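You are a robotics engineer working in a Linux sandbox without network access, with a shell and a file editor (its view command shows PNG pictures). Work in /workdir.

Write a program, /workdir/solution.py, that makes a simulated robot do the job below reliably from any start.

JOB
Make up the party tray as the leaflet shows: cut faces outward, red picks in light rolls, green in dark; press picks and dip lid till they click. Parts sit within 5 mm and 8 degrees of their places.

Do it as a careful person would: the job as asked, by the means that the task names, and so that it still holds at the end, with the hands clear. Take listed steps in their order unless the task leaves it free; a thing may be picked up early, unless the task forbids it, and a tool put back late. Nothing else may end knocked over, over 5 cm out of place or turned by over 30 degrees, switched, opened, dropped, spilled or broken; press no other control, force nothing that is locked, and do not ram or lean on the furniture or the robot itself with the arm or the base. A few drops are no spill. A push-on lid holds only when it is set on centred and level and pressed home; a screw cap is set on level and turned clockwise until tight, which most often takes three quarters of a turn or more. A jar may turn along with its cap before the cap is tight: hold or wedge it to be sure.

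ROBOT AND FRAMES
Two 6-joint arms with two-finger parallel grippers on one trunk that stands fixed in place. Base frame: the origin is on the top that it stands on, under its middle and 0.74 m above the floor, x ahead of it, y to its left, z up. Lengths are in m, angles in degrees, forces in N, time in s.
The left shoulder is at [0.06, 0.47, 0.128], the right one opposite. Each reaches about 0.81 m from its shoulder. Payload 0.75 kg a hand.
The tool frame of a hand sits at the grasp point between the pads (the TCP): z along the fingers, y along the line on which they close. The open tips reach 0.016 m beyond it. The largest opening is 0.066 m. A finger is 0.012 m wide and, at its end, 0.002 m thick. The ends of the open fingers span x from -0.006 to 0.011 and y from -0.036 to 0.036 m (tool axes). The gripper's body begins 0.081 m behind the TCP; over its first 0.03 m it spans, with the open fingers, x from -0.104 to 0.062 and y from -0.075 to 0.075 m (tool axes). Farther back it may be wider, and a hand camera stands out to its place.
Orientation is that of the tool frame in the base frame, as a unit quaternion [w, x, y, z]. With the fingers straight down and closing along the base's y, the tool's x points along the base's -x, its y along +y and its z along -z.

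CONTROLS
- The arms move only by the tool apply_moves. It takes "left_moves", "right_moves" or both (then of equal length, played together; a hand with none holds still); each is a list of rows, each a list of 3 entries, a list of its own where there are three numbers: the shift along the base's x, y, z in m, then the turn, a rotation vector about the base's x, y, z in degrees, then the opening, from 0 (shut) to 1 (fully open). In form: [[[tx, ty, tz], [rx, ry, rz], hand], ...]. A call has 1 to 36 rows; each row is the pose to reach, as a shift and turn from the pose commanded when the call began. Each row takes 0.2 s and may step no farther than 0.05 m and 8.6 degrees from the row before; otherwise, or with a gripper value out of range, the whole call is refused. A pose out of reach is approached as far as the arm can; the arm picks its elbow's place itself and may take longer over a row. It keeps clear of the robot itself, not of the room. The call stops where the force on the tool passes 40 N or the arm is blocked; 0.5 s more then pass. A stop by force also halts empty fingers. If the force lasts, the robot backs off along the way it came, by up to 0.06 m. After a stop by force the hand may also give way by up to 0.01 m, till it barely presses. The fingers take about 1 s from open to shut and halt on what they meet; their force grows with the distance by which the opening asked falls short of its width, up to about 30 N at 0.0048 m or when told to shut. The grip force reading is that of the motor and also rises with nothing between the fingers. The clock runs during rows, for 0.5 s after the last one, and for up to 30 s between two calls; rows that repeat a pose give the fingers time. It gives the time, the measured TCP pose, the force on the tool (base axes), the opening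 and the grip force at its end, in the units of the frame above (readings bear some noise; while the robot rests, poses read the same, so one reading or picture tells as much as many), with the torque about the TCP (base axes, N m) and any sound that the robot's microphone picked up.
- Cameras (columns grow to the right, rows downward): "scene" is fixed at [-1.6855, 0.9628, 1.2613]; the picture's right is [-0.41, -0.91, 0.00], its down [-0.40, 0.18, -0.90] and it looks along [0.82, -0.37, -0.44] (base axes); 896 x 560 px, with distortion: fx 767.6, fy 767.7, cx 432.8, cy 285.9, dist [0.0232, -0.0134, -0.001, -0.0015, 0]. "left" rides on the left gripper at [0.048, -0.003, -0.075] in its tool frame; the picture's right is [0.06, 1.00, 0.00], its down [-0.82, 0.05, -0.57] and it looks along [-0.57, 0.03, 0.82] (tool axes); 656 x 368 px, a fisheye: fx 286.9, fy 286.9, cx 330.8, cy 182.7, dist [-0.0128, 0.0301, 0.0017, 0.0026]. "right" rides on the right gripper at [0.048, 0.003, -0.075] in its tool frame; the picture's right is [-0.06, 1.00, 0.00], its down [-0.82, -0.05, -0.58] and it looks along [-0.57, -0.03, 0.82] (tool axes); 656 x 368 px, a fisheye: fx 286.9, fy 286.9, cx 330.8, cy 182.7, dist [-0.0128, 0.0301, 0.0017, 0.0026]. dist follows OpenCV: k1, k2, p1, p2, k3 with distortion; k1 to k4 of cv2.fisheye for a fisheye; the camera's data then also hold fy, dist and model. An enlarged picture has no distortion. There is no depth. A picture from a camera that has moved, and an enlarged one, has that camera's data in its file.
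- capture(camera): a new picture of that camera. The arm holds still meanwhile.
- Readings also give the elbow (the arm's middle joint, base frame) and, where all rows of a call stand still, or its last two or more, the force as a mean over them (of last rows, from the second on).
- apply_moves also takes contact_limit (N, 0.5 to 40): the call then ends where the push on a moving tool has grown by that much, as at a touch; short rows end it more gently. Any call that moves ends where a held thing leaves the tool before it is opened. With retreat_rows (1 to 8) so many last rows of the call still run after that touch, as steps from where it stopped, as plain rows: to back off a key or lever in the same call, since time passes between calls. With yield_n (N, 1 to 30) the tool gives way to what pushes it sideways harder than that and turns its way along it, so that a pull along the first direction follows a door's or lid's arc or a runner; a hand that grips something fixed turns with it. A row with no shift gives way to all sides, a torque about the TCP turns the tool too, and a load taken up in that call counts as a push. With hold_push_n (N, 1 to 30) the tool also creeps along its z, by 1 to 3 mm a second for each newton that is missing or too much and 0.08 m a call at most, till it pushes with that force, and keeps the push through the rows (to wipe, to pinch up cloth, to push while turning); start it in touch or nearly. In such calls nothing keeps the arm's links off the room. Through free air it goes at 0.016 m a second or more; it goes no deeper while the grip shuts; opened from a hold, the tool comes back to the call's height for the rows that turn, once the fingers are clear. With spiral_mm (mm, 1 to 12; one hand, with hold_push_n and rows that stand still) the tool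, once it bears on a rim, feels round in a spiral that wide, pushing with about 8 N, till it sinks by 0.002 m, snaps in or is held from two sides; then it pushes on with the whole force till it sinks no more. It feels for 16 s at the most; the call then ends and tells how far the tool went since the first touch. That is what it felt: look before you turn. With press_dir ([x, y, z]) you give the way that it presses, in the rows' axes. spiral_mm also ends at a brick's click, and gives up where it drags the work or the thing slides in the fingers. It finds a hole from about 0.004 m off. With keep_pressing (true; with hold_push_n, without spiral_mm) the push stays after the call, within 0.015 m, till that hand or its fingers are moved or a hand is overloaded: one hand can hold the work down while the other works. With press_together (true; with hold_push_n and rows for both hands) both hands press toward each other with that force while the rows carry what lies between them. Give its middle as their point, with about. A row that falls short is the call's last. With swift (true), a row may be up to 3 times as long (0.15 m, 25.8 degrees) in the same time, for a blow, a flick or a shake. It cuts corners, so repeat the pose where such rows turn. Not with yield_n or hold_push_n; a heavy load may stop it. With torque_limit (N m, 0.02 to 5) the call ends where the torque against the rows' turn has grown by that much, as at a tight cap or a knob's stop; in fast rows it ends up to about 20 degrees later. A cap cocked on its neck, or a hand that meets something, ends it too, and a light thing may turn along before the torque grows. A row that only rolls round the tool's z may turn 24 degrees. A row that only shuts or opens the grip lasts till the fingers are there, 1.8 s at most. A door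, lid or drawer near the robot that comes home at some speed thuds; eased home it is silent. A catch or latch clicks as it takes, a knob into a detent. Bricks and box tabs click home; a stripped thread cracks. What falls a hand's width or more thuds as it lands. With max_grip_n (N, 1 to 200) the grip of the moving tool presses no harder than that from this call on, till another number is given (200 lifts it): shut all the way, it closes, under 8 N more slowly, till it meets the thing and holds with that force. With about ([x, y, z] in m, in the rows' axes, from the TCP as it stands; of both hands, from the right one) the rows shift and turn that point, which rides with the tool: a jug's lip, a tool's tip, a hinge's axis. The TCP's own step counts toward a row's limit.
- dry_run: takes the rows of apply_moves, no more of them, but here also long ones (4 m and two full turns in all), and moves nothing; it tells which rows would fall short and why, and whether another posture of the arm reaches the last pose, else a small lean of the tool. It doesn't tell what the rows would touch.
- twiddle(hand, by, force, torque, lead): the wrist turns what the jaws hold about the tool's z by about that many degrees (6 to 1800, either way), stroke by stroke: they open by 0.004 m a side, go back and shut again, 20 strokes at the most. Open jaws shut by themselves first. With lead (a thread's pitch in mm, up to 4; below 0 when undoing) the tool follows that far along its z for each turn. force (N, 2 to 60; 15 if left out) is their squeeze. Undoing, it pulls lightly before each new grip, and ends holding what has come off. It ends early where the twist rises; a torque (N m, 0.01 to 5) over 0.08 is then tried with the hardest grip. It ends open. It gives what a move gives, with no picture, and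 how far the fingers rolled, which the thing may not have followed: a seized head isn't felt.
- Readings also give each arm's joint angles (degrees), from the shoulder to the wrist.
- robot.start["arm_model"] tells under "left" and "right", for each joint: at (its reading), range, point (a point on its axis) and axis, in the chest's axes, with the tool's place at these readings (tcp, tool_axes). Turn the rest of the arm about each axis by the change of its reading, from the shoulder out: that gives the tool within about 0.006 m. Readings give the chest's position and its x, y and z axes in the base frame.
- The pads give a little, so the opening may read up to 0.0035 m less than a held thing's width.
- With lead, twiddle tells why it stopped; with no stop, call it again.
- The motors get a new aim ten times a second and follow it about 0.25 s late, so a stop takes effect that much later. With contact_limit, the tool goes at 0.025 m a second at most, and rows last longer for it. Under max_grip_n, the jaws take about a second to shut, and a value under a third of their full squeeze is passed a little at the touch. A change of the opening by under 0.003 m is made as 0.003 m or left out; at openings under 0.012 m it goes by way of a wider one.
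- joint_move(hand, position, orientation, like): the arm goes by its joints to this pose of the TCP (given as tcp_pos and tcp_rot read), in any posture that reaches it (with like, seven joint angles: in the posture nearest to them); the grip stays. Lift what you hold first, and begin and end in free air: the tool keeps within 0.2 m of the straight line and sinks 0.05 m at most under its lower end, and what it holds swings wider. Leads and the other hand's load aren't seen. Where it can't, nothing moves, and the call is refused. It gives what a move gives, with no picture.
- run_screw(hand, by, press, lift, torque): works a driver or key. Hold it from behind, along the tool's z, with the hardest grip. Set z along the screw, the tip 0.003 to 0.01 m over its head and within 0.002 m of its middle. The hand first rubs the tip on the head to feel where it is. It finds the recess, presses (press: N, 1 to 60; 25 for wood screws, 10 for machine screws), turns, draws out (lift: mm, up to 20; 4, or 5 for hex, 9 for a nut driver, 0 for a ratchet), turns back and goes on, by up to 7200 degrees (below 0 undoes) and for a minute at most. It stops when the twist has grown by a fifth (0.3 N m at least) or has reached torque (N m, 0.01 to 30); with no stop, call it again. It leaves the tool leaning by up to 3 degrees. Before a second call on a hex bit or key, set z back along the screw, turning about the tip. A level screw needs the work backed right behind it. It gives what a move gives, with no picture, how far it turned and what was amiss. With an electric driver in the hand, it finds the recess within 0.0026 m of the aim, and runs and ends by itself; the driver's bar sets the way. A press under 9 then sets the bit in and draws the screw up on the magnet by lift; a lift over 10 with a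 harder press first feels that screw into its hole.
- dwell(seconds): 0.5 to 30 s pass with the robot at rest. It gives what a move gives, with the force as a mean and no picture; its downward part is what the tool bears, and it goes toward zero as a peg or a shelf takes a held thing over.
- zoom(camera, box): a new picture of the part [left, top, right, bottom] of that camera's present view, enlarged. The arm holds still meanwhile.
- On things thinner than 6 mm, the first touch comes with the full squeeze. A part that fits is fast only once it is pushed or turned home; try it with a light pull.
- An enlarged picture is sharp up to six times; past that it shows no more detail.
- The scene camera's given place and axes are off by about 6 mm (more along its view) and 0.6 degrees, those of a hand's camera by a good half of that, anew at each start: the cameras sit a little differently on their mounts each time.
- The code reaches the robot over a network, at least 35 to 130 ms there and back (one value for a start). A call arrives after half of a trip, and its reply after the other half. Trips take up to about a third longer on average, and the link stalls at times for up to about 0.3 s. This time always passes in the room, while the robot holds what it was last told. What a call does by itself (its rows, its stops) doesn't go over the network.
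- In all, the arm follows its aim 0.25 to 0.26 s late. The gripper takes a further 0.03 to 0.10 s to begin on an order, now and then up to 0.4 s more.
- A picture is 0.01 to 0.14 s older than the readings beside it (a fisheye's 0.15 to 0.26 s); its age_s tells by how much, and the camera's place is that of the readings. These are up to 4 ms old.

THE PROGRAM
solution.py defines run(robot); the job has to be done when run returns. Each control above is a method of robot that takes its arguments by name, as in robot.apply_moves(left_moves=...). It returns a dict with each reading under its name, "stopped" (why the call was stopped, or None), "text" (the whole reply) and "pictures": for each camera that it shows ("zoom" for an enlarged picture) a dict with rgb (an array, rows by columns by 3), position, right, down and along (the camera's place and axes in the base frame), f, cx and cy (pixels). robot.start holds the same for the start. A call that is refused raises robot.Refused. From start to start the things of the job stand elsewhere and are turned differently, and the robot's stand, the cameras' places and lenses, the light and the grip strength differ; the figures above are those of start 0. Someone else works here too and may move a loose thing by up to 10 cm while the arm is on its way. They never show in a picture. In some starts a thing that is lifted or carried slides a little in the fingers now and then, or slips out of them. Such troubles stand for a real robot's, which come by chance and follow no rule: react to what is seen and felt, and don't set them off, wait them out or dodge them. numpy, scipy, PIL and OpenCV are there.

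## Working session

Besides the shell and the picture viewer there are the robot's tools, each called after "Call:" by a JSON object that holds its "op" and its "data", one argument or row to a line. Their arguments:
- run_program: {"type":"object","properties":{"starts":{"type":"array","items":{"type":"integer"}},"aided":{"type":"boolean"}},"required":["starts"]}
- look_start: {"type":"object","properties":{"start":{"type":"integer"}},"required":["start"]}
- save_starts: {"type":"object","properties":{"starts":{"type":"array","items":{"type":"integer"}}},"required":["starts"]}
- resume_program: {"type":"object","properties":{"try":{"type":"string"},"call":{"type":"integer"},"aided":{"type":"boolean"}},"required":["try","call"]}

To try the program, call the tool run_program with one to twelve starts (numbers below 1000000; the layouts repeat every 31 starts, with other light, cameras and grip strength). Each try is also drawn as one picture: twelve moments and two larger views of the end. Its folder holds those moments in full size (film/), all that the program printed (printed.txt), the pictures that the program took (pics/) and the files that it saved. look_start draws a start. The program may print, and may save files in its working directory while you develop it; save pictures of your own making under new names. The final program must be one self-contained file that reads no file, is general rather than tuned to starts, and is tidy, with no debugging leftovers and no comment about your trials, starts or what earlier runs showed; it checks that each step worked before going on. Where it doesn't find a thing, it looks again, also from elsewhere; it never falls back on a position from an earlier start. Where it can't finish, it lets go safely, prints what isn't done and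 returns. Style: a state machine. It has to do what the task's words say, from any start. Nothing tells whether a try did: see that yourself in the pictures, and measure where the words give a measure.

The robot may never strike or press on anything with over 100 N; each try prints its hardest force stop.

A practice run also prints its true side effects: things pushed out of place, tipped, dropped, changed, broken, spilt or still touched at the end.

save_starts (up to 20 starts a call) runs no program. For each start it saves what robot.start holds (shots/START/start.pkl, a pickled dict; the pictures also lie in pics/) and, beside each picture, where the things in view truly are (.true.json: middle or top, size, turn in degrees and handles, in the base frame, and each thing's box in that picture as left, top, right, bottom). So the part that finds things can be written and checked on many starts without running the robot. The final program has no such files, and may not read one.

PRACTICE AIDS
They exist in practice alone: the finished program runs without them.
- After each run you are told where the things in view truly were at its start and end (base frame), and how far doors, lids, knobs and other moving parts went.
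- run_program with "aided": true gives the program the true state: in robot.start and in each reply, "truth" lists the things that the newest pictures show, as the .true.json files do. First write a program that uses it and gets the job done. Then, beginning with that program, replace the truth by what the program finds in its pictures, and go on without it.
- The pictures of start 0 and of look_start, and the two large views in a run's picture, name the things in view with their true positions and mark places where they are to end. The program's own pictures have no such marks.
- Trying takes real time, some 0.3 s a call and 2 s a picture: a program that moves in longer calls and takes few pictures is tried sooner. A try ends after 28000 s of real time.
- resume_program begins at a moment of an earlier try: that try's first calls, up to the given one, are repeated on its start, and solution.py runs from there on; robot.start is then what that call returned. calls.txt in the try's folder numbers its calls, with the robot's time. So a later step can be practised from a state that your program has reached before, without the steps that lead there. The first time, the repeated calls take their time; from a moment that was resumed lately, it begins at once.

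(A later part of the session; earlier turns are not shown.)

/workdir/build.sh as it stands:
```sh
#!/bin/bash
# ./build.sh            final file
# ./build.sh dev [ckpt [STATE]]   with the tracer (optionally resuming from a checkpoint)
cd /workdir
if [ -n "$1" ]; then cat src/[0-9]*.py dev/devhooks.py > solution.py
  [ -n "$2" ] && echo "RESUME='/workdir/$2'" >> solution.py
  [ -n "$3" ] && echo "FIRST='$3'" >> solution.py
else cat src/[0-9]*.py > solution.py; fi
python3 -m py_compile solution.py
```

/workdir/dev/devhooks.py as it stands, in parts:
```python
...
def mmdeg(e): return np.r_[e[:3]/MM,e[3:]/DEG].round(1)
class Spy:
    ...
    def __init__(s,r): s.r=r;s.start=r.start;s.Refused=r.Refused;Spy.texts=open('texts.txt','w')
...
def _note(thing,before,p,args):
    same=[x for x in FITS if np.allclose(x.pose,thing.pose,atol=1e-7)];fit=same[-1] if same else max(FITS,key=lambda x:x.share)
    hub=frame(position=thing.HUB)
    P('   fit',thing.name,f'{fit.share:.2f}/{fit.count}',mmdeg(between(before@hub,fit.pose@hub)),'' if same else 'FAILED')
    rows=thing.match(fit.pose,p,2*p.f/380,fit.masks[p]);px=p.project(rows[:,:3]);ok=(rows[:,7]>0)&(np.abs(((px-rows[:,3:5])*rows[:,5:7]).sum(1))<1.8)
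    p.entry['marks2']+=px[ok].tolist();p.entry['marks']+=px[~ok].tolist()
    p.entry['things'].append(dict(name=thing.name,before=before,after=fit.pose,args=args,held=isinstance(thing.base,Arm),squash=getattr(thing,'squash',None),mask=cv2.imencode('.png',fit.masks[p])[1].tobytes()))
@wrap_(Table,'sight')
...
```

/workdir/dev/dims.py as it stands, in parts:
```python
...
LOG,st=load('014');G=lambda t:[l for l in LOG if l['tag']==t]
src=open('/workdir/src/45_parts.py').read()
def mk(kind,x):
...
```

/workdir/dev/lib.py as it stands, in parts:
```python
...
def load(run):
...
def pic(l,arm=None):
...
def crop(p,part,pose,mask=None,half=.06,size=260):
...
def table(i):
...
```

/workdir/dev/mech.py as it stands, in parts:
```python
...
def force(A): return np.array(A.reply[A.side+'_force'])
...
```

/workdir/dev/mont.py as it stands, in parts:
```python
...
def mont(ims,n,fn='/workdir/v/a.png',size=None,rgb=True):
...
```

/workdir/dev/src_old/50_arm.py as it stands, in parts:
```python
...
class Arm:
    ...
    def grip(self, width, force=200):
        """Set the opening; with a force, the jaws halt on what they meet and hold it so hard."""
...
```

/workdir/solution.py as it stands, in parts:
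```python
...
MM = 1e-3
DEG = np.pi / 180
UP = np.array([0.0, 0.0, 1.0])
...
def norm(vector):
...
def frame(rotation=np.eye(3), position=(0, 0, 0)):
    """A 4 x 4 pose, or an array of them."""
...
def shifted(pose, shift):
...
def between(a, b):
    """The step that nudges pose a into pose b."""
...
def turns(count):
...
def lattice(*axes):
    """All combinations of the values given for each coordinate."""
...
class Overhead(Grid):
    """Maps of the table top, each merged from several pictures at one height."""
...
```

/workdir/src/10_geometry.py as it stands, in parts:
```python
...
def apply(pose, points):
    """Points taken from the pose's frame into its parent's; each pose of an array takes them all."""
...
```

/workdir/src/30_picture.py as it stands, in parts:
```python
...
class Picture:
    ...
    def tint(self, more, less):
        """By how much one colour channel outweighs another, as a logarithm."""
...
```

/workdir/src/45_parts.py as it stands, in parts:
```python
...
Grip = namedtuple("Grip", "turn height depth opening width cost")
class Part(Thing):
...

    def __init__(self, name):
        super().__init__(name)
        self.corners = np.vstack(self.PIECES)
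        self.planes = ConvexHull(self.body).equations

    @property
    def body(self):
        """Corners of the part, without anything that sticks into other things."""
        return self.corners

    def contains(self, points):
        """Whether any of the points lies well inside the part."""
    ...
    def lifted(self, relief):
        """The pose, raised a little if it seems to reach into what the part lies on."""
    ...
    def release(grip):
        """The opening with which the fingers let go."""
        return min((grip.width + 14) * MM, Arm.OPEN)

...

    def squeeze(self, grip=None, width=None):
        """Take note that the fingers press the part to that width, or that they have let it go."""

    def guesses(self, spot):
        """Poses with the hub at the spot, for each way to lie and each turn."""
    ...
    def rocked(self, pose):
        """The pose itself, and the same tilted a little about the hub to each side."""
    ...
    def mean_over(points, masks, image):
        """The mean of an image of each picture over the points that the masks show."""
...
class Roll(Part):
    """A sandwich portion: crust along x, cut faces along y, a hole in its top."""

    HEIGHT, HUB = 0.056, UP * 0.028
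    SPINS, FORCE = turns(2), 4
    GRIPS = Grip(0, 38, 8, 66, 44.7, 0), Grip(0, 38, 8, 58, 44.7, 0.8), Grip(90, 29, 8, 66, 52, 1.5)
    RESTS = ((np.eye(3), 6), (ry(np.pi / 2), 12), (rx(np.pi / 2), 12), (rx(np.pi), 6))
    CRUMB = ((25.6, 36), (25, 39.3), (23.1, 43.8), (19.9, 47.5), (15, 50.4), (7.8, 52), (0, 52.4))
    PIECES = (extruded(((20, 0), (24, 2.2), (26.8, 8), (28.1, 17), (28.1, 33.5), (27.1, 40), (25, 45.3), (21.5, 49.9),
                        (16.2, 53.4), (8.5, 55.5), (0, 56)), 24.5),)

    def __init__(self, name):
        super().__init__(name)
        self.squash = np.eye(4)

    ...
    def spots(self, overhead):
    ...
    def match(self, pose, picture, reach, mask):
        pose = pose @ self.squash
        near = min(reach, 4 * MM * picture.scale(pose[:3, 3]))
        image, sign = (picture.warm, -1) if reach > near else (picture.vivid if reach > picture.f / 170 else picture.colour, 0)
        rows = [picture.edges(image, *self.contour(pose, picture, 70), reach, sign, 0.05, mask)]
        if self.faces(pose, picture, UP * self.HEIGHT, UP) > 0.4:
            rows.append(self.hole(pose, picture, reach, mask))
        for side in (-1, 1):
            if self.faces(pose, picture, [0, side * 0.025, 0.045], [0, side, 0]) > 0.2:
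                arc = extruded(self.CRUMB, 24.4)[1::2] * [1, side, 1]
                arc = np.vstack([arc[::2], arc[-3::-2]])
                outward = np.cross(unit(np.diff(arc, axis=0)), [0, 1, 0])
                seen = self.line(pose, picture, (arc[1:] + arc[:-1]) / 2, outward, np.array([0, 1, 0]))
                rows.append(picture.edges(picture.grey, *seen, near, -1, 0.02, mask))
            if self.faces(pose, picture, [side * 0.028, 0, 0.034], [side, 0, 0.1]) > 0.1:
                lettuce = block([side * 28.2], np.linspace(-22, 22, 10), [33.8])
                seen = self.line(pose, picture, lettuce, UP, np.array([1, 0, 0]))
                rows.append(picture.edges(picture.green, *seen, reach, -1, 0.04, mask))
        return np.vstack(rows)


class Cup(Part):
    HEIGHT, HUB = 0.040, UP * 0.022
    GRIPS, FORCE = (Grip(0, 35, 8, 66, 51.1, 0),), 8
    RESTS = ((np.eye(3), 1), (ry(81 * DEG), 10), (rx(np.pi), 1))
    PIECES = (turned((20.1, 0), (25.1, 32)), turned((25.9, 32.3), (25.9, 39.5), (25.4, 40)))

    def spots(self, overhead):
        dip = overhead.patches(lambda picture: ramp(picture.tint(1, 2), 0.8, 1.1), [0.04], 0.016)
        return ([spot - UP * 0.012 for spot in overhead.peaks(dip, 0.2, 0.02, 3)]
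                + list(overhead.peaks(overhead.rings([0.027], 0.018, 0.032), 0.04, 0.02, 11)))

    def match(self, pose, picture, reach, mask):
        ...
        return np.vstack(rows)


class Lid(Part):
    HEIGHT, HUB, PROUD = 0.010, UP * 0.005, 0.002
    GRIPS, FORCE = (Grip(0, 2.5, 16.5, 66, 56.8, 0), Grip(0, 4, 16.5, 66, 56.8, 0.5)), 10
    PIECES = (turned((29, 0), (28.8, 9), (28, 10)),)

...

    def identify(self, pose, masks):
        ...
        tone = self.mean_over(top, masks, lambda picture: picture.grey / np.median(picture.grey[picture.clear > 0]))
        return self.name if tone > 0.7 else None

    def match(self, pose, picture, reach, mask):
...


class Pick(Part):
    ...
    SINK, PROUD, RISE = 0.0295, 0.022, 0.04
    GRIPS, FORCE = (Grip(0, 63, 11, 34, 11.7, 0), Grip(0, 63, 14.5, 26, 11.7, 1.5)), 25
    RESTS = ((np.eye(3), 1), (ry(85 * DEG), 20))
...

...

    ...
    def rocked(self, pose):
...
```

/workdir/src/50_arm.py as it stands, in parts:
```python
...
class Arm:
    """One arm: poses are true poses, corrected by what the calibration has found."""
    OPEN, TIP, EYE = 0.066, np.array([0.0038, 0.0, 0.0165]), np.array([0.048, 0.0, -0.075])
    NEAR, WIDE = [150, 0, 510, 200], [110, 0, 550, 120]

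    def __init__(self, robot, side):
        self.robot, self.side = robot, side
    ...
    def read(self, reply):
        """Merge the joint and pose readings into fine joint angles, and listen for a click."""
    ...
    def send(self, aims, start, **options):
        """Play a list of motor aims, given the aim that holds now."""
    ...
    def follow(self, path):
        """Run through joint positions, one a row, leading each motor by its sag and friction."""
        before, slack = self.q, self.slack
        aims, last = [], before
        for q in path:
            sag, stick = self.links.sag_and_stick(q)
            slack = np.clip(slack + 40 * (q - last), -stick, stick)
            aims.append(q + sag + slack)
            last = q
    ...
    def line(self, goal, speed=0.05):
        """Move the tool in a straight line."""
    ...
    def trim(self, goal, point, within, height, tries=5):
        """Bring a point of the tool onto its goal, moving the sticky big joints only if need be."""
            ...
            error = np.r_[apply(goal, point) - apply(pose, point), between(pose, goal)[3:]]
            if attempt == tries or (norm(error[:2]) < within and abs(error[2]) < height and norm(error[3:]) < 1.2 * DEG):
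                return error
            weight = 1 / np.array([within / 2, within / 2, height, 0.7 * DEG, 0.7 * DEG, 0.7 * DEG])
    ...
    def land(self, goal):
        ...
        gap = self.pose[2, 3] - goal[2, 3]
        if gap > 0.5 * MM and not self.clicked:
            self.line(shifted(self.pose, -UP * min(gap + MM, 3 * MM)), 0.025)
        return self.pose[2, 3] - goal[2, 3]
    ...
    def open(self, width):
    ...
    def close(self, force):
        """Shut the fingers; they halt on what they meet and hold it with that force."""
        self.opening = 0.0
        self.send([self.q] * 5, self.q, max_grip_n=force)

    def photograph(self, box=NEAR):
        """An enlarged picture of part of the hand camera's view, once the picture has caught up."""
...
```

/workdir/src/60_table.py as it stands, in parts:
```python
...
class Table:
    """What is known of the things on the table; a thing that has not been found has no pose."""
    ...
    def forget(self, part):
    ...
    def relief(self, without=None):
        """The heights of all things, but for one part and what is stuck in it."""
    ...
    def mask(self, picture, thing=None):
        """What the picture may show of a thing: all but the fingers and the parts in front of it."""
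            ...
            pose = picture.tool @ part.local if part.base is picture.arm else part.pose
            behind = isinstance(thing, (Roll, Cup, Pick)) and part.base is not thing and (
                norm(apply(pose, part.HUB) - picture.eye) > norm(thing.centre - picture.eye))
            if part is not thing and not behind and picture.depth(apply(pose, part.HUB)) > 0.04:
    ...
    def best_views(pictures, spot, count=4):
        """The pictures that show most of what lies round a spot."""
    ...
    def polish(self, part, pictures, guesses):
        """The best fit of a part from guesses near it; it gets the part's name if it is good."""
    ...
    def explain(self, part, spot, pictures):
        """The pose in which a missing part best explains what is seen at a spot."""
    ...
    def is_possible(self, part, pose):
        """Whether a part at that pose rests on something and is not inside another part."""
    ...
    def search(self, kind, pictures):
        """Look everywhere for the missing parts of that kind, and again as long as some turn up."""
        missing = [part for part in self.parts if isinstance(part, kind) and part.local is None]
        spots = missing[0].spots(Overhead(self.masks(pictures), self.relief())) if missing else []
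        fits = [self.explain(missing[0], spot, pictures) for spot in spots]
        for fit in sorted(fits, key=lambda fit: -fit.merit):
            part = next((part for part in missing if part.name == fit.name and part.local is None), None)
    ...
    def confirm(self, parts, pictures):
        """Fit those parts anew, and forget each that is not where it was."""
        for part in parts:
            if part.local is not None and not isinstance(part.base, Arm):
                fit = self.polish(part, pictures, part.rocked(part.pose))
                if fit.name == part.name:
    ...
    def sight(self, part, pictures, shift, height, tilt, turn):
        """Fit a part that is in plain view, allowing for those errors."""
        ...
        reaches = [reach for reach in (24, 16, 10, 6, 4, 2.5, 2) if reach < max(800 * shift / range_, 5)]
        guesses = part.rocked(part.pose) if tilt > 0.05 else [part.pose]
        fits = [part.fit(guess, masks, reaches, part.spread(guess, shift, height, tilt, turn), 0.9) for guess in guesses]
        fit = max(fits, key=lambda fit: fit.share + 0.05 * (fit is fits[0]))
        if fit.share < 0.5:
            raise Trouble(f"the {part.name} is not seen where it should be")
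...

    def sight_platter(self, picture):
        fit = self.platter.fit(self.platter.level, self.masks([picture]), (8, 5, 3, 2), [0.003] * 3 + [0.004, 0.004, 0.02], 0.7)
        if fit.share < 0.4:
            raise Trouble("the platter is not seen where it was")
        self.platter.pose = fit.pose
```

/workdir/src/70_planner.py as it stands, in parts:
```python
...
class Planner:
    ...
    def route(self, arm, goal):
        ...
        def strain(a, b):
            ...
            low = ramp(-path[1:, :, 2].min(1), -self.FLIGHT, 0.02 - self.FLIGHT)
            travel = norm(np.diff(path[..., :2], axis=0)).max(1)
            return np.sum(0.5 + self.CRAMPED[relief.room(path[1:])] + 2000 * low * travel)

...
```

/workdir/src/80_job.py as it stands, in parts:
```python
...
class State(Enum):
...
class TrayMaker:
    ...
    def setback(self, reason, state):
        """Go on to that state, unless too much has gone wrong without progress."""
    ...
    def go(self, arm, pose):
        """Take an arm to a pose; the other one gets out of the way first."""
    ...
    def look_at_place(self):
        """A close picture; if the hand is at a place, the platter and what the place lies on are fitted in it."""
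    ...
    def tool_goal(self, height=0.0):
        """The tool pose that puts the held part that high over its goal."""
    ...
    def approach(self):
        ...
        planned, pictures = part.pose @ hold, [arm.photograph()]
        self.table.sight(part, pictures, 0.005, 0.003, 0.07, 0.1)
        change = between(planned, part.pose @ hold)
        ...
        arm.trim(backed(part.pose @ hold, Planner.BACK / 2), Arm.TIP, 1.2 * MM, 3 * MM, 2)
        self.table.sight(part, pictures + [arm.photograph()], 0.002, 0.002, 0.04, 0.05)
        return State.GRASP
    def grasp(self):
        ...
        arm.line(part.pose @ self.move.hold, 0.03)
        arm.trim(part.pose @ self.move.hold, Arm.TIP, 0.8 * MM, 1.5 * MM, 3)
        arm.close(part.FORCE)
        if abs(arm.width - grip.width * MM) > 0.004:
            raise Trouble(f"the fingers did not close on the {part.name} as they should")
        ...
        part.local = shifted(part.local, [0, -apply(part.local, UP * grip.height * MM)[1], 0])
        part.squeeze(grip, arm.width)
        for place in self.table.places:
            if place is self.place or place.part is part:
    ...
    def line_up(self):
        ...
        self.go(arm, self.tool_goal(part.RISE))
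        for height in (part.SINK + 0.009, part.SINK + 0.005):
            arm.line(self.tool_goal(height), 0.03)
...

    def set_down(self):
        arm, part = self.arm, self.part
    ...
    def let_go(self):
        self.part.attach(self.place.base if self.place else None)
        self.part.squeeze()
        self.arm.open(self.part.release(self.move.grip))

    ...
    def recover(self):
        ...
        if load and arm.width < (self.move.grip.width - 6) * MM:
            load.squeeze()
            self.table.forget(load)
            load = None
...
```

```bash
cd /workdir
python3 - <<'E'
import re
def sub(fn,a,b,n=1):
    s=open(fn).read();assert s.count(a)>=1,(fn,a);open(fn,'w').write(s.replace(a,b) if n==0 else s.replace(a,b,n))
# arm
sub('src/50_arm.py','''            slack = np.clip(slack + 40 * (q - last), -stick, stick)
''','''            slack = np.where(np.abs(q - last) > 0.002 * DEG, np.clip(slack + 40 * (q - last), -stick, stick), slack / 2)
''')
sub('src/50_arm.py','''        """Run through joint positions, one a row, leading each motor by its sag and friction."""
''','''        """Run through joint positions, one a row, leading each motor by its sag and friction.

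        The aim of a joint that stays goes to the middle of its dead band, where it does not slip.
        """
''')
sub('src/50_arm.py','''            if attempt == tries or (norm(error[:2]) < within and abs(error[2]) < height and norm(error[3:]) < 1.2 * DEG):
''','''            there = norm(error[:2]) < within and abs(error[2]) < height and norm(error[3:]) < 1.2 * DEG
            if there or attempt == tries or self.force[2] > self.TOUCH:
''')
sub('src/50_arm.py','''    NEAR, WIDE = [150, 0, 510, 200], [110, 0, 550, 120]
''','''    NEAR, WIDE = [150, 0, 510, 200], [110, 0, 550, 120]
    TOUCH = 8
''')
sub('src/50_arm.py','''        if gap > 0.5 * MM and not self.clicked:
''','''        if gap > MM and self.force[2] < self.TOUCH and not self.clicked:
''')
sub('src/50_arm.py','''        self.opening = 0.0
        self.send([self.q] * 5, self.q, max_grip_n=force)
''','''        self.opening = 0.0
        self.send([self.q] * 4, self.q, max_grip_n=force)
''')
# parts
sub('src/45_parts.py','''    def squeeze(self, grip=None, width=None):
        """Take note that the fingers press the part to that width, or that they have let it go."""

''','')
sub('src/45_parts.py','''    def __init__(self, name):
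        super().__init__(name)
        self.squash = np.eye(4)

    def squeeze(self, grip=None, width=None):
        self.squash = np.eye(4)
        if grip:
            axis = 0 if grip.turn else 1
            self.squash[axis, axis] = min(1, width / np.ptp(self.corners[:, axis]))

''','')
sub('src/45_parts.py','''        pose = pose @ self.squash
''','''        if self.base is picture.arm:
            squeezed = np.abs(picture.tool[:3, 1] @ pose[:3, :3]) > 0.7
            pose = pose @ frame(np.diag(1 - squeezed * self.SQUASH / np.ptp(self.corners, axis=0)))
''')
sub('src/45_parts.py','''    SPINS, FORCE = turns(2), 4
    GRIPS = Grip(0, 38, 8, 66, 44.7, 0), Grip(0, 38, 8, 58, 44.7, 0.8), Grip(90, 29, 8, 66, 52, 1.5)
''','''    SPINS, FORCES, SQUASH = turns(2), (4, 6), 0.0065
    GRIPS = Grip(0, 38, 8, 66, 44.5, 0), Grip(0, 38, 8, 58, 44.5, 0.8), Grip(90, 29, 8, 66, 50, 1.5)
''')
sub('src/45_parts.py',"GRIPS, FORCE = (Grip(0, 35, 8, 66, 51.1, 0),), 8","GRIPS, FORCES = (Grip(0, 35, 8, 66, 50.2, 0),), (8,)")
sub('src/45_parts.py',"GRIPS, FORCE = (Grip(0, 2.5, 16.5, 66, 56.8, 0), Grip(0, 4, 16.5, 66, 56.8, 0.5)), 10","GRIPS, FORCES = (Grip(0, 2, 16.5, 66, 56.8, 0), Grip(0, 4, 16.5, 66, 56.8, 0.5)), (10,)")
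sub('src/45_parts.py',"GRIPS, FORCE = (Grip(0, 63, 11, 34, 11.7, 0), Grip(0, 63, 14.5, 26, 11.7, 1.5)), 25","GRIPS, FORCES = (Grip(0, 63, 11, 34, 11.7, 0), Grip(0, 63, 14.5, 26, 11.7, 1.5)), (25,)")
sub('src/45_parts.py',"return min((grip.width + 14) * MM, Arm.OPEN)","return min((grip.width + 14) * MM, Arm.OPEN)")
# table
sub('src/60_table.py','''        fit = self.platter.fit(self.platter.level, self.masks([picture]), (8, 5, 3, 2), [0.003] * 3 + [0.004, 0.004, 0.02], 0.7)
        if fit.share < 0.4:
''','''        """Fit the platter from several guesses, as one wall is easily taken for its neighbour."""
        masks, spread = self.masks([picture]), [0.002] * 3 + [0.004, 0.004, 0.02]
        fit = self.platter.fit(self.platter.level, masks, (5, 3, 2), spread, 0.7)
        for size in (1.5 * MM, 3 * MM):
            guesses = shifted(self.platter.level, lattice(*[(-size, 0, size)] * 3)[::2]) if fit.share < 0.93 else ()
            fit = max([fit] + [self.platter.fit(guess, masks, (3, 2, 1.5), spread, 0.7) for guess in guesses], key=lambda fit: fit.share)
        if fit.share < 0.5:
''')
sub('src/60_table.py','''        for part in parts:
            if part.local is not None and not isinstance(part.base, Arm):
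''','''        for part in sorted(parts, key=lambda part: not isinstance(part, Lid)):
            covered = any(isinstance(other, Lid) and other.base is part for other in self.parts)
            if part.local is not None and not isinstance(part.base, Arm) and not covered:
''')
sub('src/60_table.py','''        guesses = part.rocked(part.pose) if tilt > 0.05 else [part.pose]
''','''        guesses = part.rocked(part.pose) if tilt > 0.05 else [part.pose]
        if isinstance(part.base, Arm):
            guesses += [shifted(part.pose, -UP * slide) for slide in np.arange(0.003, 4 * height, 0.004)]
''')
sub('src/60_table.py','''    def sight_platter(self''','''    def sight_resting(self, part, pictures, shift, height, tilt, turn):
        """The same for a loose part, which cannot reach into what it lies on."""
        self.sight(part, pictures, shift, height, tilt, turn)
        part.pose = part.lifted(self.relief(part))
        self.sight(part, pictures, 0.002, 0.0002, 0.02, 0.02)

    def sight_platter(self''')
# planner
sub('src/70_planner.py','''            travel = norm(np.diff(path[..., :2], axis=0)).max(1)
''','''            steps = np.diff(path, axis=0)
            travel = np.maximum(norm(steps[..., :2]) - 0.25 * np.abs(steps[..., 2]), 0).max(1)
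''')
# job
sub('src/80_job.py',"self.table.sight(part, pictures, 0.005, 0.003, 0.07, 0.1)","self.table.sight_resting(part, pictures, 0.005, 0.002, 0.07, 0.1)")
sub('src/80_job.py',"self.table.sight(part, pictures + [arm.photograph()], 0.002, 0.002, 0.04, 0.05)","self.table.sight_resting(part, pictures + [arm.photograph()], 0.002, 0.001, 0.04, 0.05)")
sub('src/80_job.py',"        arm.close(part.FORCE)\n","        for force in part.FORCES:\n            arm.close(force)\n")
sub('src/80_job.py',"        part.squeeze(grip, arm.width)\n","")
sub('src/80_job.py',"        self.part.squeeze()\n","")
sub('src/80_job.py',"            load.squeeze()\n","")
sub('src/80_job.py',"arm.trim(part.pose @ self.move.hold, Arm.TIP, 0.8 * MM, 1.5 * MM, 3)","arm.trim(part.pose @ self.move.hold, Arm.TIP, 1.2 * MM, 2 * MM, 3)")
s=open('src/80_job.py').read()
a=s.index("        for height in (part.SINK + 0.009");b=s.index("    def set_down")
s=s[:a]+'''        height, hub = part.SINK + 0.007, part.local[:3, 3]
        arm.line(self.tool_goal(height), 0.04)
        for leeway in (0.9, 1.1, 1.4, 1.8):
            arm.trim(self.tool_goal(height), hub, 0.8 * MM, 3 * MM, 2)
            self.table.sight(part, [self.look_at_place()], 0.002, 0.002, 0.04, 0.03)
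            error = between(part.pose, self.tool_goal() @ part.local)
            if norm(error[:2]) < leeway * MM and norm(error[3:]) < 2 * leeway * DEG:
                return State.SET_DOWN
        return self.setback(f"the {part.name} cannot be lined up", State.CARRY)

'''+s[b:]
open('src/80_job.py','w').write(s)
sub('dev/devhooks.py',",squash=getattr(thing,'squash',None)","")
E
cat > dev/c1.py <<'E'
import sys,io
exec(open('/workdir/dev/lib.py').read())
def ck(run,n):
    g=sorted(glob.glob(f'/workdir/runs/{run}*'))[0]
    class U(pickle.Unpickler):
        def persistent_load(s,p): return None if p=='robot' else globals()[p[6:]]
    return U(open(f'{g}/ckpt_{n}.pkl','rb')).load()[1]
def pics_of(job,LOG,a,b):
    arms={x.side:x for x in job.arms};qs={x:(x.q,x.width) for x in job.arms}
    r=[pic(l,arms[l['side']]) for l in LOG if a<l['call']<=b]
    for x in qs: x.q,x.width=qs[x]
    return r
E
cat > dev/t10.py <<'E'
exec(open('/workdir/dev/c1.py').read())
LOG,_=load('019');job=ck('019',304);T=job.table;P=pics_of(job,LOG,304,338)
lid=T.parts[1];b=lid.pose
f=T.polish(lid,P,lid.rocked(lid.pose));print(f.share,f.count,f.name,mmdeg(between(b,f.pose)),T.is_possible(lid,f.pose))
mont([crop(p,lid,f.pose,T.mask(p,lid)) for p in T.best_views(P,lid.centre)],4,size=(400,400))
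T.forget(lid)
print(lid.spots(Overhead(T.masks(P),T.relief())))
T.search(Lid,P);print(lid.local)
E
python3 dev/t10.py
```

```text
0.9714285714285714 34 None [-0.9  0.5 -0.5  2.1  6.4  0.1] True
[array([0.454, 0.034, 0.006]), array([ 0.322, -0.052,  0.048]), array([ 0.556, -0.072,  0.048]), array([0.548, 0.172, 0.064]), array([0.482, 0.45 , 0.064]), array([ 0.73 , -0.428,  0.064]), array([0.548, 0.218, 0.036]), array([ 0.73 , -0.48 ,  0.064]), array([0.412, 0.032, 0.064]), array([ 0.746, -0.53 ,  0.064]), array([ 0.456, -0.414,  0.036]), array([0.454, 0.198, 0.064])]
None
```

```bash
cd /workdir && cat dev/t3.py dev/all8.sh; ls dev/cache
```

```text
exec(open('/workdir/dev/lib.py').read())
NM={'ham':'light roll','tur':'dark roll','hon':'dip cup','dip':'dip lid','bea':'pick'}
for i in map(int,sys.argv[1:]):
    arms,pics,pl=survey(f'013_start{i}');T=Table();T.platter=pl;t=time.time();T.find_fixtures(pics);print('START',i)
    tr=truth(i);sh=(pl.centre-[x for x in tr if 'platter' in x['name']][0]['centre'])*[1,1,0]
    for kind in eval(os.environ.get('K','Roll,Cup,Pick,Lid')):
        t=time.time();T.log=[];T.search(kind,pics);print(kind.__name__,round(time.time()-t),'s',' '.join(f'{f.share:.2f}/{f.count}/{(f.name or "-")[0]}/{tilt_of(f.pose)/DEG:.0f}'+(f'/{f.tone:.2f}' if f.tone else '') for f in sorted(T.log,key=lambda f:-f.merit)[:8 if kind in(Roll,Pick) else 5]))
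    if 'K' not in os.environ: pickle.dump(([p.local for p in T.parts],T.rack.pose,T.board.pose,T.leaflet.pose),open(f'/workdir/dev/cache/T{i}.pkl','wb'))
    for p in T.parts:
        if p.local is None:
            if 'K' not in os.environ: print('   MISSING',p.name)
            continue
        c=apply(p.pose,[0,0,p.HEIGHT/2])
        m=min((x for x in tr if NM.get(x['name'][:3],'-') in p.name),key=lambda x:norm(x['centre']+sh-c),default=None)
        if m and norm(m['centre']+sh-c)<.02:
            if norm(m['centre']+sh-c)>.0065 or abs(tilt_of(p.pose)/DEG-m['tilt'])>3: print('   ',p.name,((c-m['centre']-sh)*1e3).round(1),round(tilt_of(p.pose)/DEG),m['tilt'])
        elif 'pick' not in p.name: print('   ',p.name,'at',c,round(tilt_of(p.pose)/DEG))
export OMP_NUM_THREADS=1 OPENBLAS_NUM_THREADS=1; (python3 $1 0 1 6 8 >/tmp/a.txt 2>&1 & python3 $1 12 16 23 26 >/tmp/b.txt 2>&1; wait); cat /tmp/a.txt /tmp/b.txt
013_start0.pkl
013_start1.pkl
013_start12.pkl
013_start16.pkl
013_start23.pkl
013_start26.pkl
013_start6.pkl
013_start8.pkl
T0.pkl
T1.pkl
T12.pkl
T16.pkl
T23.pkl
T26.pkl
T6.pkl
T8.pkl
```

```bash
cd /workdir && cat > dev/ed.py <<'E'
def sub(fn,a,b,n=1):
    fn='/workdir/'+fn;s=open(fn).read();assert s.count(a)>=1,(fn,a);open(fn,'w').write(s.replace(a,b) if n==0 else s.replace(a,b,n))
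def between_(fn,a,b,new):
    fn='/workdir/'+fn;s=open(fn).read();i=s.index(a);j=s.index(b,i) if b else len(s);open(fn,'w').write(s[:i]+new+s[j:])
E
python3 - <<'E'
exec(open('dev/ed.py').read())
sub('src/60_table.py','''            behind = isinstance(thing, (Roll, Cup, Pick)) and part.base is not thing and (
''','''            behind = isinstance(thing, Part) and part.base is not thing and (
''')
sub('src/45_parts.py','''        return self.name if tone > 0.7 else None
''','''        return self.name if tone > 0.7 and self.mean_over(top, masks, lambda picture: picture.tint(0, 2)) < 0.3 else None
''')
sub('src/60_table.py','''        spots = missing[0].spots(Overhead(self.masks(pictures), self.relief())) if missing else []
        fits = [self.explain(missing[0], spot, pictures) for spot in spots]
''','''        if not missing:
            return
        spots = missing[0].spots(Overhead(self.masks(pictures), self.relief()))
        if kind is Lid:
            spots += [apply(cup.pose, UP * (Cup.HEIGHT - 0.002)) for cup in self.found if isinstance(cup, Cup)]
        fits = [self.explain(missing[0], spot, pictures) for spot in spots]
''')
s=open('dev/t3.py').read()
s=s.replace("for i in map(int","_ex=Table.explain\ndef _e(s,*a):\n    f=_ex(s,*a);s.log.append(f);return f\nTable.explain=_e\nfor i in map(int").replace("+(f'/{f.tone:.2f}' if f.tone else '')","")
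open('dev/t3.py','w').write(s)
E
python3 dev/t10.py; bash dev/all8.sh dev/t3.py 2>&1 | grep -v -E "^(Roll|Pick|Cup)"
```

```text
0.9825 393 dip lid [-0.5  0.4 -0.2  0.1  0.6 -0. ] True
[array([0.454, 0.034, 0.006]), array([ 0.322, -0.052,  0.048]), array([ 0.556, -0.072,  0.048]), array([0.548, 0.172, 0.064]), array([0.482, 0.45 , 0.064]), array([ 0.73 , -0.428,  0.064]), array([0.548, 0.218, 0.036]), array([ 0.73 , -0.48 ,  0.064]), array([0.412, 0.032, 0.064]), array([ 0.746, -0.53 ,  0.064]), array([ 0.456, -0.414,  0.036]), array([0.454, 0.198, 0.064])]
[[ 1.     0.    -0.004  0.364]
 [ 0.     1.     0.005  0.027]
 [ 0.004 -0.005  1.     0.036]
 [ 0.     0.     0.     1.   ]]
START 0
Lid 3 s 0.71/278/d/1 0.68/271/-/13 0.66/265/-/3 0.63/246/-/6 0.63/250/-/2
    green pick [ 6.4  1.3 -2.4] 0 2
START 1
Lid 3 s 0.88/343/d/23 0.73/289/-/14 0.71/285/-/16 0.68/266/-/6 0.66/256/-/6
    red pick [-0.6  0.9 -7.2] 0 2
    green pick [-0.6  1.1 -6.4] 0 2
START 6
Lid 3 s 0.83/296/d/1 0.70/278/-/4 0.66/265/-/15 0.62/244/-/5 0.61/239/d/4
START 8
Lid 2 s 0.93/361/d/5 0.71/286/-/12 0.65/259/-/3 0.63/248/-/6 0.63/251/-/3
    dip lid [-1.1  2.2 -1.7] 5 0
START 12
Lid 3 s 0.85/315/d/14 0.70/281/-/16 0.68/268/-/19 0.65/260/-/3 0.62/243/-/5
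    dip cup [-2.9  2.8  1.7] 5 0
    green pick [-2.8  0.2  5.9] 0 2
START 16
Lid 3 s 0.95/369/d/1 0.71/283/-/14 0.70/272/-/28 0.67/267/-/5 0.64/253/-/4
START 23
Lid 3 s 0.89/238/d/13 0.78/110/-/27 0.71/283/-/10 0.67/265/-/4 0.66/262/-/3
    dip cup [-1.1 -0.3 -0.6] 24 19
START 26
Lid 3 s 0.95/282/d/3 0.68/271/-/17 0.68/271/-/3 0.65/257/-/5 0.64/249/-/7
    dip lid [-4.2  2.2  0.4] 3 0
    light roll [4.8 5.  0.4] 12 14
```

```bash
cd /workdir && ./build.sh dev
```

```text
(no output)
```

Call:
{"op": "run_program", "data": {
  "starts": [3,4,5]
}}

```text
start 3: the program ran to its end; ended at 1130 s after 476 calls; force stops 0; side effects: none; picture: runs/021_start3/film.png
truly, at the start (base frame, m): party platter middle [0.373, 0.026, 0.008], turned -86.0 degrees; ham hoagie portion middle [0.253, 0.515, 0.035], turned -163.0 degrees; turkey hoagie portion middle [0.369, 0.432, 0.038], turned -113.0 degrees; ham hoagie portion middle [0.476, 0.487, 0.038], turned 43.0 degrees; turkey hoagie portion middle [0.517, 0.401, 0.034], turned 131.0 degrees; ham hoagie portion middle [0.143, 0.296, 0.028], turned 74.0 degrees; turkey hoagie portion middle [0.534, 0.313, 0.028], turned -56.0 degrees; honey mustard dip middle [0.211, -0.18, 0.03], turned 39.0 degrees; bead pick middle [0.463, -0.189, 0.046], turned -91.0 degrees; bead pick middle [0.462, -0.231, 0.046], turned -91.0 degrees; bead pick middle [0.461, -0.315, 0.046], turned -91.0 degrees; bead pick middle [0.462, -0.273, 0.046], turned -91.0 degrees; bead pick middle [0.461, -0.357, 0.046], turned -91.0 degrees; bead pick middle [0.461, -0.399, 0.046], turned -91.0 degrees; dip lid middle [0.248, -0.357, 0.015], turned 59.0 degrees; cutting board middle [0.346, -0.292, 0.016], turned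 -91.0 degrees
truly, at the end (base frame, m): party platter middle [0.374, 0.027, 0.008], turned -86.0 degrees; ham hoagie portion middle [0.421, -0.046, 0.032], turned 33.0 degrees; turkey hoagie portion middle [0.369, 0.432, 0.038], turned -113.0 degrees; ham hoagie portion middle [0.413, 0.105, 0.032], turned -27.0 degrees; turkey hoagie portion middle [0.334, -0.05, 0.032], turned 153.0 degrees; ham hoagie portion middle [0.286, 0.019, 0.032], turned -87.0 degrees; turkey hoagie portion middle [0.323, 0.1, 0.032], turned 34.0 degrees; honey mustard dip middle [0.375, 0.027, 0.024], turned -26.0 degrees; bead pick middle [0.463, -0.189, 0.046], turned -91.0 degrees; bead pick middle [0.463, -0.231, 0.046], turned -91.0 degrees; bead pick middle [0.462, -0.315, 0.046], turned -91.0 degrees; bead pick middle [0.462, -0.273, 0.046], turned -91.0 degrees; bead pick middle [0.462, -0.357, 0.046], turned -91.0 degrees; bead pick middle [0.461, -0.399, 0.046], turned -91.0 degrees; dip lid middle [0.375, 0.027, 0.042], turned 42.0 degrees; cutting board middle [0.334, 0.362, 0.005], turned -89.0 degrees
Not done: 1 x dark roll, 3 x red pick, 3 x green pick (the dark roll is not seen where it should be).

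start 4: the program ran to its end; ended at 1319 s after 612 calls; force stops 0; side effects: none; picture: runs/021_start4/film.png
truly, at the start (base frame, m): party platter middle [0.371, 0.015, 0.008], turned -86.0 degrees; ham hoagie portion middle [0.262, 0.492, 0.034], turned 109.0 degrees; turkey hoagie portion middle [0.25, 0.228, 0.038], turned 101.0 degrees; ham hoagie portion middle [0.401, 0.423, 0.038], turned 2.0 degrees; turkey hoagie portion middle [0.564, 0.337, 0.028], turned 101.0 degrees; ham hoagie portion middle [0.374, 0.243, 0.038], turned -12.0 degrees; turkey hoagie portion middle [0.156, 0.257, 0.033], turned -96.0 degrees; honey mustard dip middle [0.552, -0.331, 0.02], turned 54.0 degrees; bead pick middle [0.49, -0.219, 0.046], turned -92.0 degrees; bead pick middle [0.489, -0.261, 0.046], turned -92.0 degrees; bead pick middle [0.485, -0.345, 0.046], turned -92.0 degrees; bead pick middle [0.487, -0.303, 0.046], turned -92.0 degrees; bead pick middle [0.481, -0.429, 0.046], turned -92.0 degrees; dip lid middle [0.398, -0.376, 0.015], turned -81.0 degrees; cutting board middle [0.371, -0.318, 0.016], turned -92.0 degrees; cutting board middle [0.337, 0.332, 0.005], turned -88.0 degrees
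truly, at the end (base frame, m): party platter middle [0.372, 0.015, 0.008], turned -86.0 degrees; ham hoagie portion middle [0.422, -0.06, 0.032], turned 33.0 degrees; turkey hoagie portion middle [0.325, 0.087, 0.032], turned -146.0 degrees; ham hoagie portion middle [0.285, 0.007, 0.032], turned -86.0 degrees; turkey hoagie portion middle [0.333, -0.065, 0.032], turned -27.0 degrees; ham hoagie portion middle [0.411, 0.091, 0.032], turned -27.0 degrees; turkey hoagie portion middle [0.461, 0.019, 0.032], turned 93.0 degrees; honey mustard dip middle [0.372, 0.014, 0.024], turned 130.0 degrees; bead pick middle [0.285, 0.007, 0.066], turned 1.0 degrees; bead pick middle [0.51, -0.532, 0.007], turned -92.0 degrees; bead pick middle [0.487, -0.303, 0.046], turned -93.0 degrees; bead pick middle [0.422, -0.06, 0.066], turned -20.0 degrees; bead pick middle [0.481, -0.429, 0.046], turned -93.0 degrees; dip lid middle [0.372, 0.014, 0.042], turned -16.0 degrees; cutting board middle [0.337, 0.332, 0.005], turned -88.0 degrees; cutting board middle [0.371, -0.318, 0.016], turned -92.0 degrees
Not done: 1 x red pick, 3 x green pick (the red pick is not seen where it should be).

start 5: the program ran to its end; ended at 1187 s after 581 calls; force stops 0; side effects: none; picture: runs/021_start5/film.png
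truly, at the start (base frame, m): party platter middle [0.39, -0.01, 0.008], turned -90.0 degrees; ham hoagie portion middle [0.437, 0.224, 0.038], turned -37.0 degrees; turkey hoagie portion middle [0.446, 0.496, 0.033], turned -70.0 degrees; ham hoagie portion middle [0.478, 0.379, 0.038], turned 158.0 degrees; turkey hoagie portion middle [0.193, 0.259, 0.038], turned -177.0 degrees; ham hoagie portion middle [0.262, 0.49, 0.032], turned 96.0 degrees; turkey hoagie portion middle [0.277, 0.319, 0.038], turned 0.0 degrees; honey mustard dip middle [0.57, -0.352, 0.02], turned 75.0 degrees; bead pick middle [0.471, -0.225, 0.046], turned -88.0 degrees; bead pick middle [0.473, -0.267, 0.046], turned -88.0 degrees; bead pick middle [0.476, -0.351, 0.046], turned -88.0 degrees; bead pick middle [0.475, -0.309, 0.046], turned -88.0 degrees; bead pick middle [0.478, -0.393, 0.046], turned -88.0 degrees; bead pick middle [0.48, -0.435, 0.046], turned -88.0 degrees; dip lid middle [0.276, -0.442, 0.015], turned -69.0 degrees; cutting board middle [0.36, -0.334, 0.016], turned -88.0 degrees
truly, at the end (base frame, m): party platter middle [0.39, -0.01, 0.008], turned -90.0 degrees; ham hoagie portion middle [0.303, -0.008, 0.032], turned 91.0 degrees; turkey hoagie portion middle [0.347, -0.086, 0.032], turned 150.0 degrees; ham hoagie portion middle [0.435, 0.066, 0.032], turned 150.0 degrees; turkey hoagie portion middle [0.479, -0.01, 0.032], turned 90.0 degrees; ham hoagie portion middle [0.436, -0.087, 0.032], turned 30.0 degrees; turkey hoagie portion middle [0.345, 0.067, 0.032], turned -150.0 degrees; honey mustard dip middle [0.389, -0.009, 0.024], turned 15.0 degrees; bead pick middle [0.435, 0.066, 0.066], turned 32.0 degrees; bead pick middle [0.347, -0.086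, 0.066], turned 124.0 degrees; bead pick middle [0.436, -0.087, 0.066], turned -179.0 degrees; bead pick middle [0.345, 0.067, 0.066], turned -9.0 degrees; bead pick middle [0.303, -0.008, 0.066], turned -48.0 degrees; bead pick middle [0.479, -0.01, 0.066], turned 103.0 degrees; dip lid middle [0.389, -0.009, 0.042], turned 99.0 degrees; cutting board middle [0.343, 0.326, 0.005], turned -88.0 degrees
```

```bash
cd /workdir; for s in 3 4 5; do echo "--- $s"; grep -n -E "SETBACK|=====|END|lost|>>" runs/021_start$s/out.txt | cut -c1-170; done
```

```text
--- 3
4:===== #36 dip cup right at [0.203, -0.177, 0.03] tilt 5 grip 0 lean 5 cost 0.0 place 0
37:===== #66 dip lid right at [0.242, -0.352, 0.016] tilt 6 grip 0 lean 5 cost 0.7 place 1
71:      >> 117 heard: snap
77:===== #122 light roll left at [0.135, 0.298, 0.028] tilt 0 grip 0 lean 0 cost 0.0 place 2
104:===== #151 light roll left at [0.464, 0.49, 0.038] tilt 1 grip 0 lean 0 cost 0.0 place 4
128:===== #172 light roll left at [0.242, 0.517, 0.035] tilt 15 grip 2 lean -15 cost 1.7 place 3
161:===== #207 dark roll left at [0.525, 0.315, 0.027] tilt 2 grip 0 lean 0 cost 0.0 place 6
188:===== #238 dark roll left at [0.507, 0.402, 0.032] tilt 10 grip 0 lean 5 cost 0.1 place 7
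218:===== #273 dark roll left at [0.358, 0.435, 0.038] tilt 95 grip 0 lean 40 cost 4.4 place 5
222:!!!!! SETBACK #278 the dark roll is not seen where it should be
225:   lost green pick [0.458, -0.392, 0.066]
234:===== #313 dark roll left at [0.359, 0.435, 0.036] tilt 93 grip 0 lean 40 cost 4.2 place 5
238:!!!!! SETBACK #317 the dark roll is not seen where it should be
249:===== #352 dark roll left at [0.359, 0.437, 0.035] tilt 89 grip 0 lean 35 cost 3.3 place 5
253:!!!!! SETBACK #356 the dark roll is not seen where it should be
256:   lost green pick [0.454, -0.395, 0.079]
265:===== #391 dark roll left at [0.359, 0.435, 0.036] tilt 92 grip 0 lean 40 cost 4.2 place 5
269:!!!!! SETBACK #396 the dark roll is not seen where it should be
272:   lost green pick [0.474, -0.237, 0.027]
281:===== #431 dark roll left at [0.359, 0.435, 0.036] tilt 91 grip 0 lean 35 cost 3.4 place 5
285:!!!!! SETBACK #435 the dark roll is not seen where it should be
296:===== #470 dark roll left at [0.359, 0.436, 0.034] tilt 92 grip 0 lean -45 cost 5.3 place [0.15, -0.08, 0.0]
300:!!!!! SETBACK #474 the dark roll is not seen where it should be
301:END 476 1129.9 1455
--- 4
4:===== #36 dip cup right at [0.549, -0.336, 0.019] tilt 1 grip 0 lean 5 cost 0.0 place 0
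37:===== #69 dip lid right at [0.396, -0.381, 0.015] tilt 12 grip 0 lean 5 cost 0.7 place 1
62:!!!!! SETBACK #98 the dip lid does not sit in its place
64:===== #98 dip lid left at [0.372, 0.012, 0.042] tilt 8 grip 0 lean -5 cost 1.4 place 1
68:!!!!! SETBACK #104 the dip lid keeps moving
69:===== #104 dip lid left at [0.373, 0.012, 0.041] tilt 4 grip 0 lean 0 cost 1.4 place 1
100:      >> 145 heard: snap
106:===== #150 light roll left at [0.405, 0.418, 0.04] tilt 1 grip 0 lean 0 cost 0.0 place 2
139:===== #181 light roll left at [0.374, 0.239, 0.038] tilt 1 grip 0 lean 0 cost 0.0 place 4
163:===== #204 light roll left at [0.266, 0.488, 0.035] tilt 15 grip 2 lean -20 cost 2.6 place 3
196:===== #238 dark roll left at [0.251, 0.225, 0.039] tilt 1 grip 0 lean 0 cost 0.0 place 6
223:===== #267 dark roll left at [0.566, 0.333, 0.034] tilt 2 grip 0 lean 10 cost 0.1 place 7
253:===== #301 dark roll left at [0.157, 0.254, 0.034] tilt 16 grip 0 lean 10 cost 0.3 place 5
287:===== #340 red pick right at [0.493, -0.224, 0.069] tilt 0 grip 0 lean 0 cost 0.0 place 8
318:!!!!! SETBACK #367 the red pick cannot be lined up
340:      >> 383 heard: snap
347:===== #387 red pick right at [0.481, -0.392, 0.071] tilt 0 grip 0 lean 0 cost 0.0 place 9
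370:      >> 411 heard: snap
377:!!!!! SETBACK #415 no red pick is found that can be gripped and put in its place
380:   lost red pick [0.51, -0.376, 0.019]
381:   lost green pick [0.513, -0.23, 0.018]
393:===== #449 red pick right at [0.485, -0.348, 0.067] tilt 0 grip 0 lean -30 cost 1.1 place 10
407:!!!!! SETBACK #465 the red pick cannot be put down as it is held
421:===== #499 red pick right at [0.255, -0.519, 0.256] tilt 27 grip 0 lean -30 cost 0.7 place 10
423:      >> 502 heard: thud, thud, thud
425:!!!!! SETBACK #503 the red pick is not seen where it should be
439:===== #536 red pick right at [0.255, -0.52, 0.254] tilt 27 grip 0 lean -30 cost 0.6 place 10
442:!!!!! SETBACK #539 the red pick is not seen where it should be
456:===== #572 red pick right at [0.254, -0.519, 0.254] tilt 27 grip 0 lean -30 cost 0.6 place 10
459:!!!!! SETBACK #575 the red pick is not seen where it should be
473:===== #608 red pick right at [0.255, -0.52, 0.255] tilt 27 grip 0 lean -30 cost 0.7 place 10
476:!!!!! SETBACK #611 the red pick is not seen where it should be
477:END 612 1318.5 1800
--- 5
4:===== #36 dip cup right at [0.568, -0.352, 0.022] tilt 2 grip 0 lean 0 cost 0.0 place 0
34:===== #68 dip lid right at [0.274, -0.441, 0.016] tilt 5 grip 0 lean 5 cost 0.7 place 1
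63:!!!!! SETBACK #100 the right arm cannot reach along its line
74:      >> 149 heard: snap
80:===== #154 light roll left at [0.439, 0.223, 0.038] tilt 0 grip 0 lean 0 cost 0.0 place 2
104:===== #178 light roll left at [0.479, 0.378, 0.039] tilt 3 grip 0 lean 0 cost 0.0 place 4
128:===== #202 light roll left at [0.263, 0.49, 0.033] tilt 13 grip 0 lean -5 cost 2.6 place [0.15, 0.0, 0.0]
149:===== #229 light roll right at [0.15, -0.002, 0.03] tilt 3 grip 0 lean 0 cost 0.0 place 3
173:===== #255 dark roll left at [0.279, 0.319, 0.037] tilt 1 grip 0 lean 0 cost 0.0 place 6
200:===== #285 dark roll left at [0.446, 0.495, 0.033] tilt 18 grip 0 lean 20 cost 0.3 place 7
226:!!!!! SETBACK #315 the dark roll cannot be lined up
241:===== #327 dark roll left at [0.194, 0.259, 0.037] tilt 1 grip 0 lean 25 cost 1.0 place 5
267:!!!!! SETBACK #355 the dark roll cannot be lined up
292:===== #377 red pick right at [0.475, -0.393, 0.076] tilt 0 grip 0 lean 0 cost 0.0 place 8
315:      >> 402 heard: snap
322:===== #406 red pick right at [0.474, -0.352, 0.076] tilt 0 grip 0 lean 0 cost 0.0 place 9
349:      >> 436 heard: snap
356:===== #440 red pick right at [0.471, -0.227, 0.073] tilt 1 grip 0 lean -30 cost 1.1 place 10
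379:      >> 466 heard: snap
386:===== #470 green pick right at [0.473, -0.269, 0.073] tilt 0 grip 0 lean 0 cost 0.0 place 13
413:      >> 503 heard: snap
420:===== #507 green pick right at [0.472, -0.31, 0.075] tilt 0 grip 0 lean -20 cost 0.4 place 12
443:      >> 533 heard: snap
450:===== #537 green pick right at [0.477, -0.435, 0.074] tilt 0 grip 0 lean -25 cost 0.7 place 11
473:      >> 566 heard: snap
496:END 581 1186.8 1698
```

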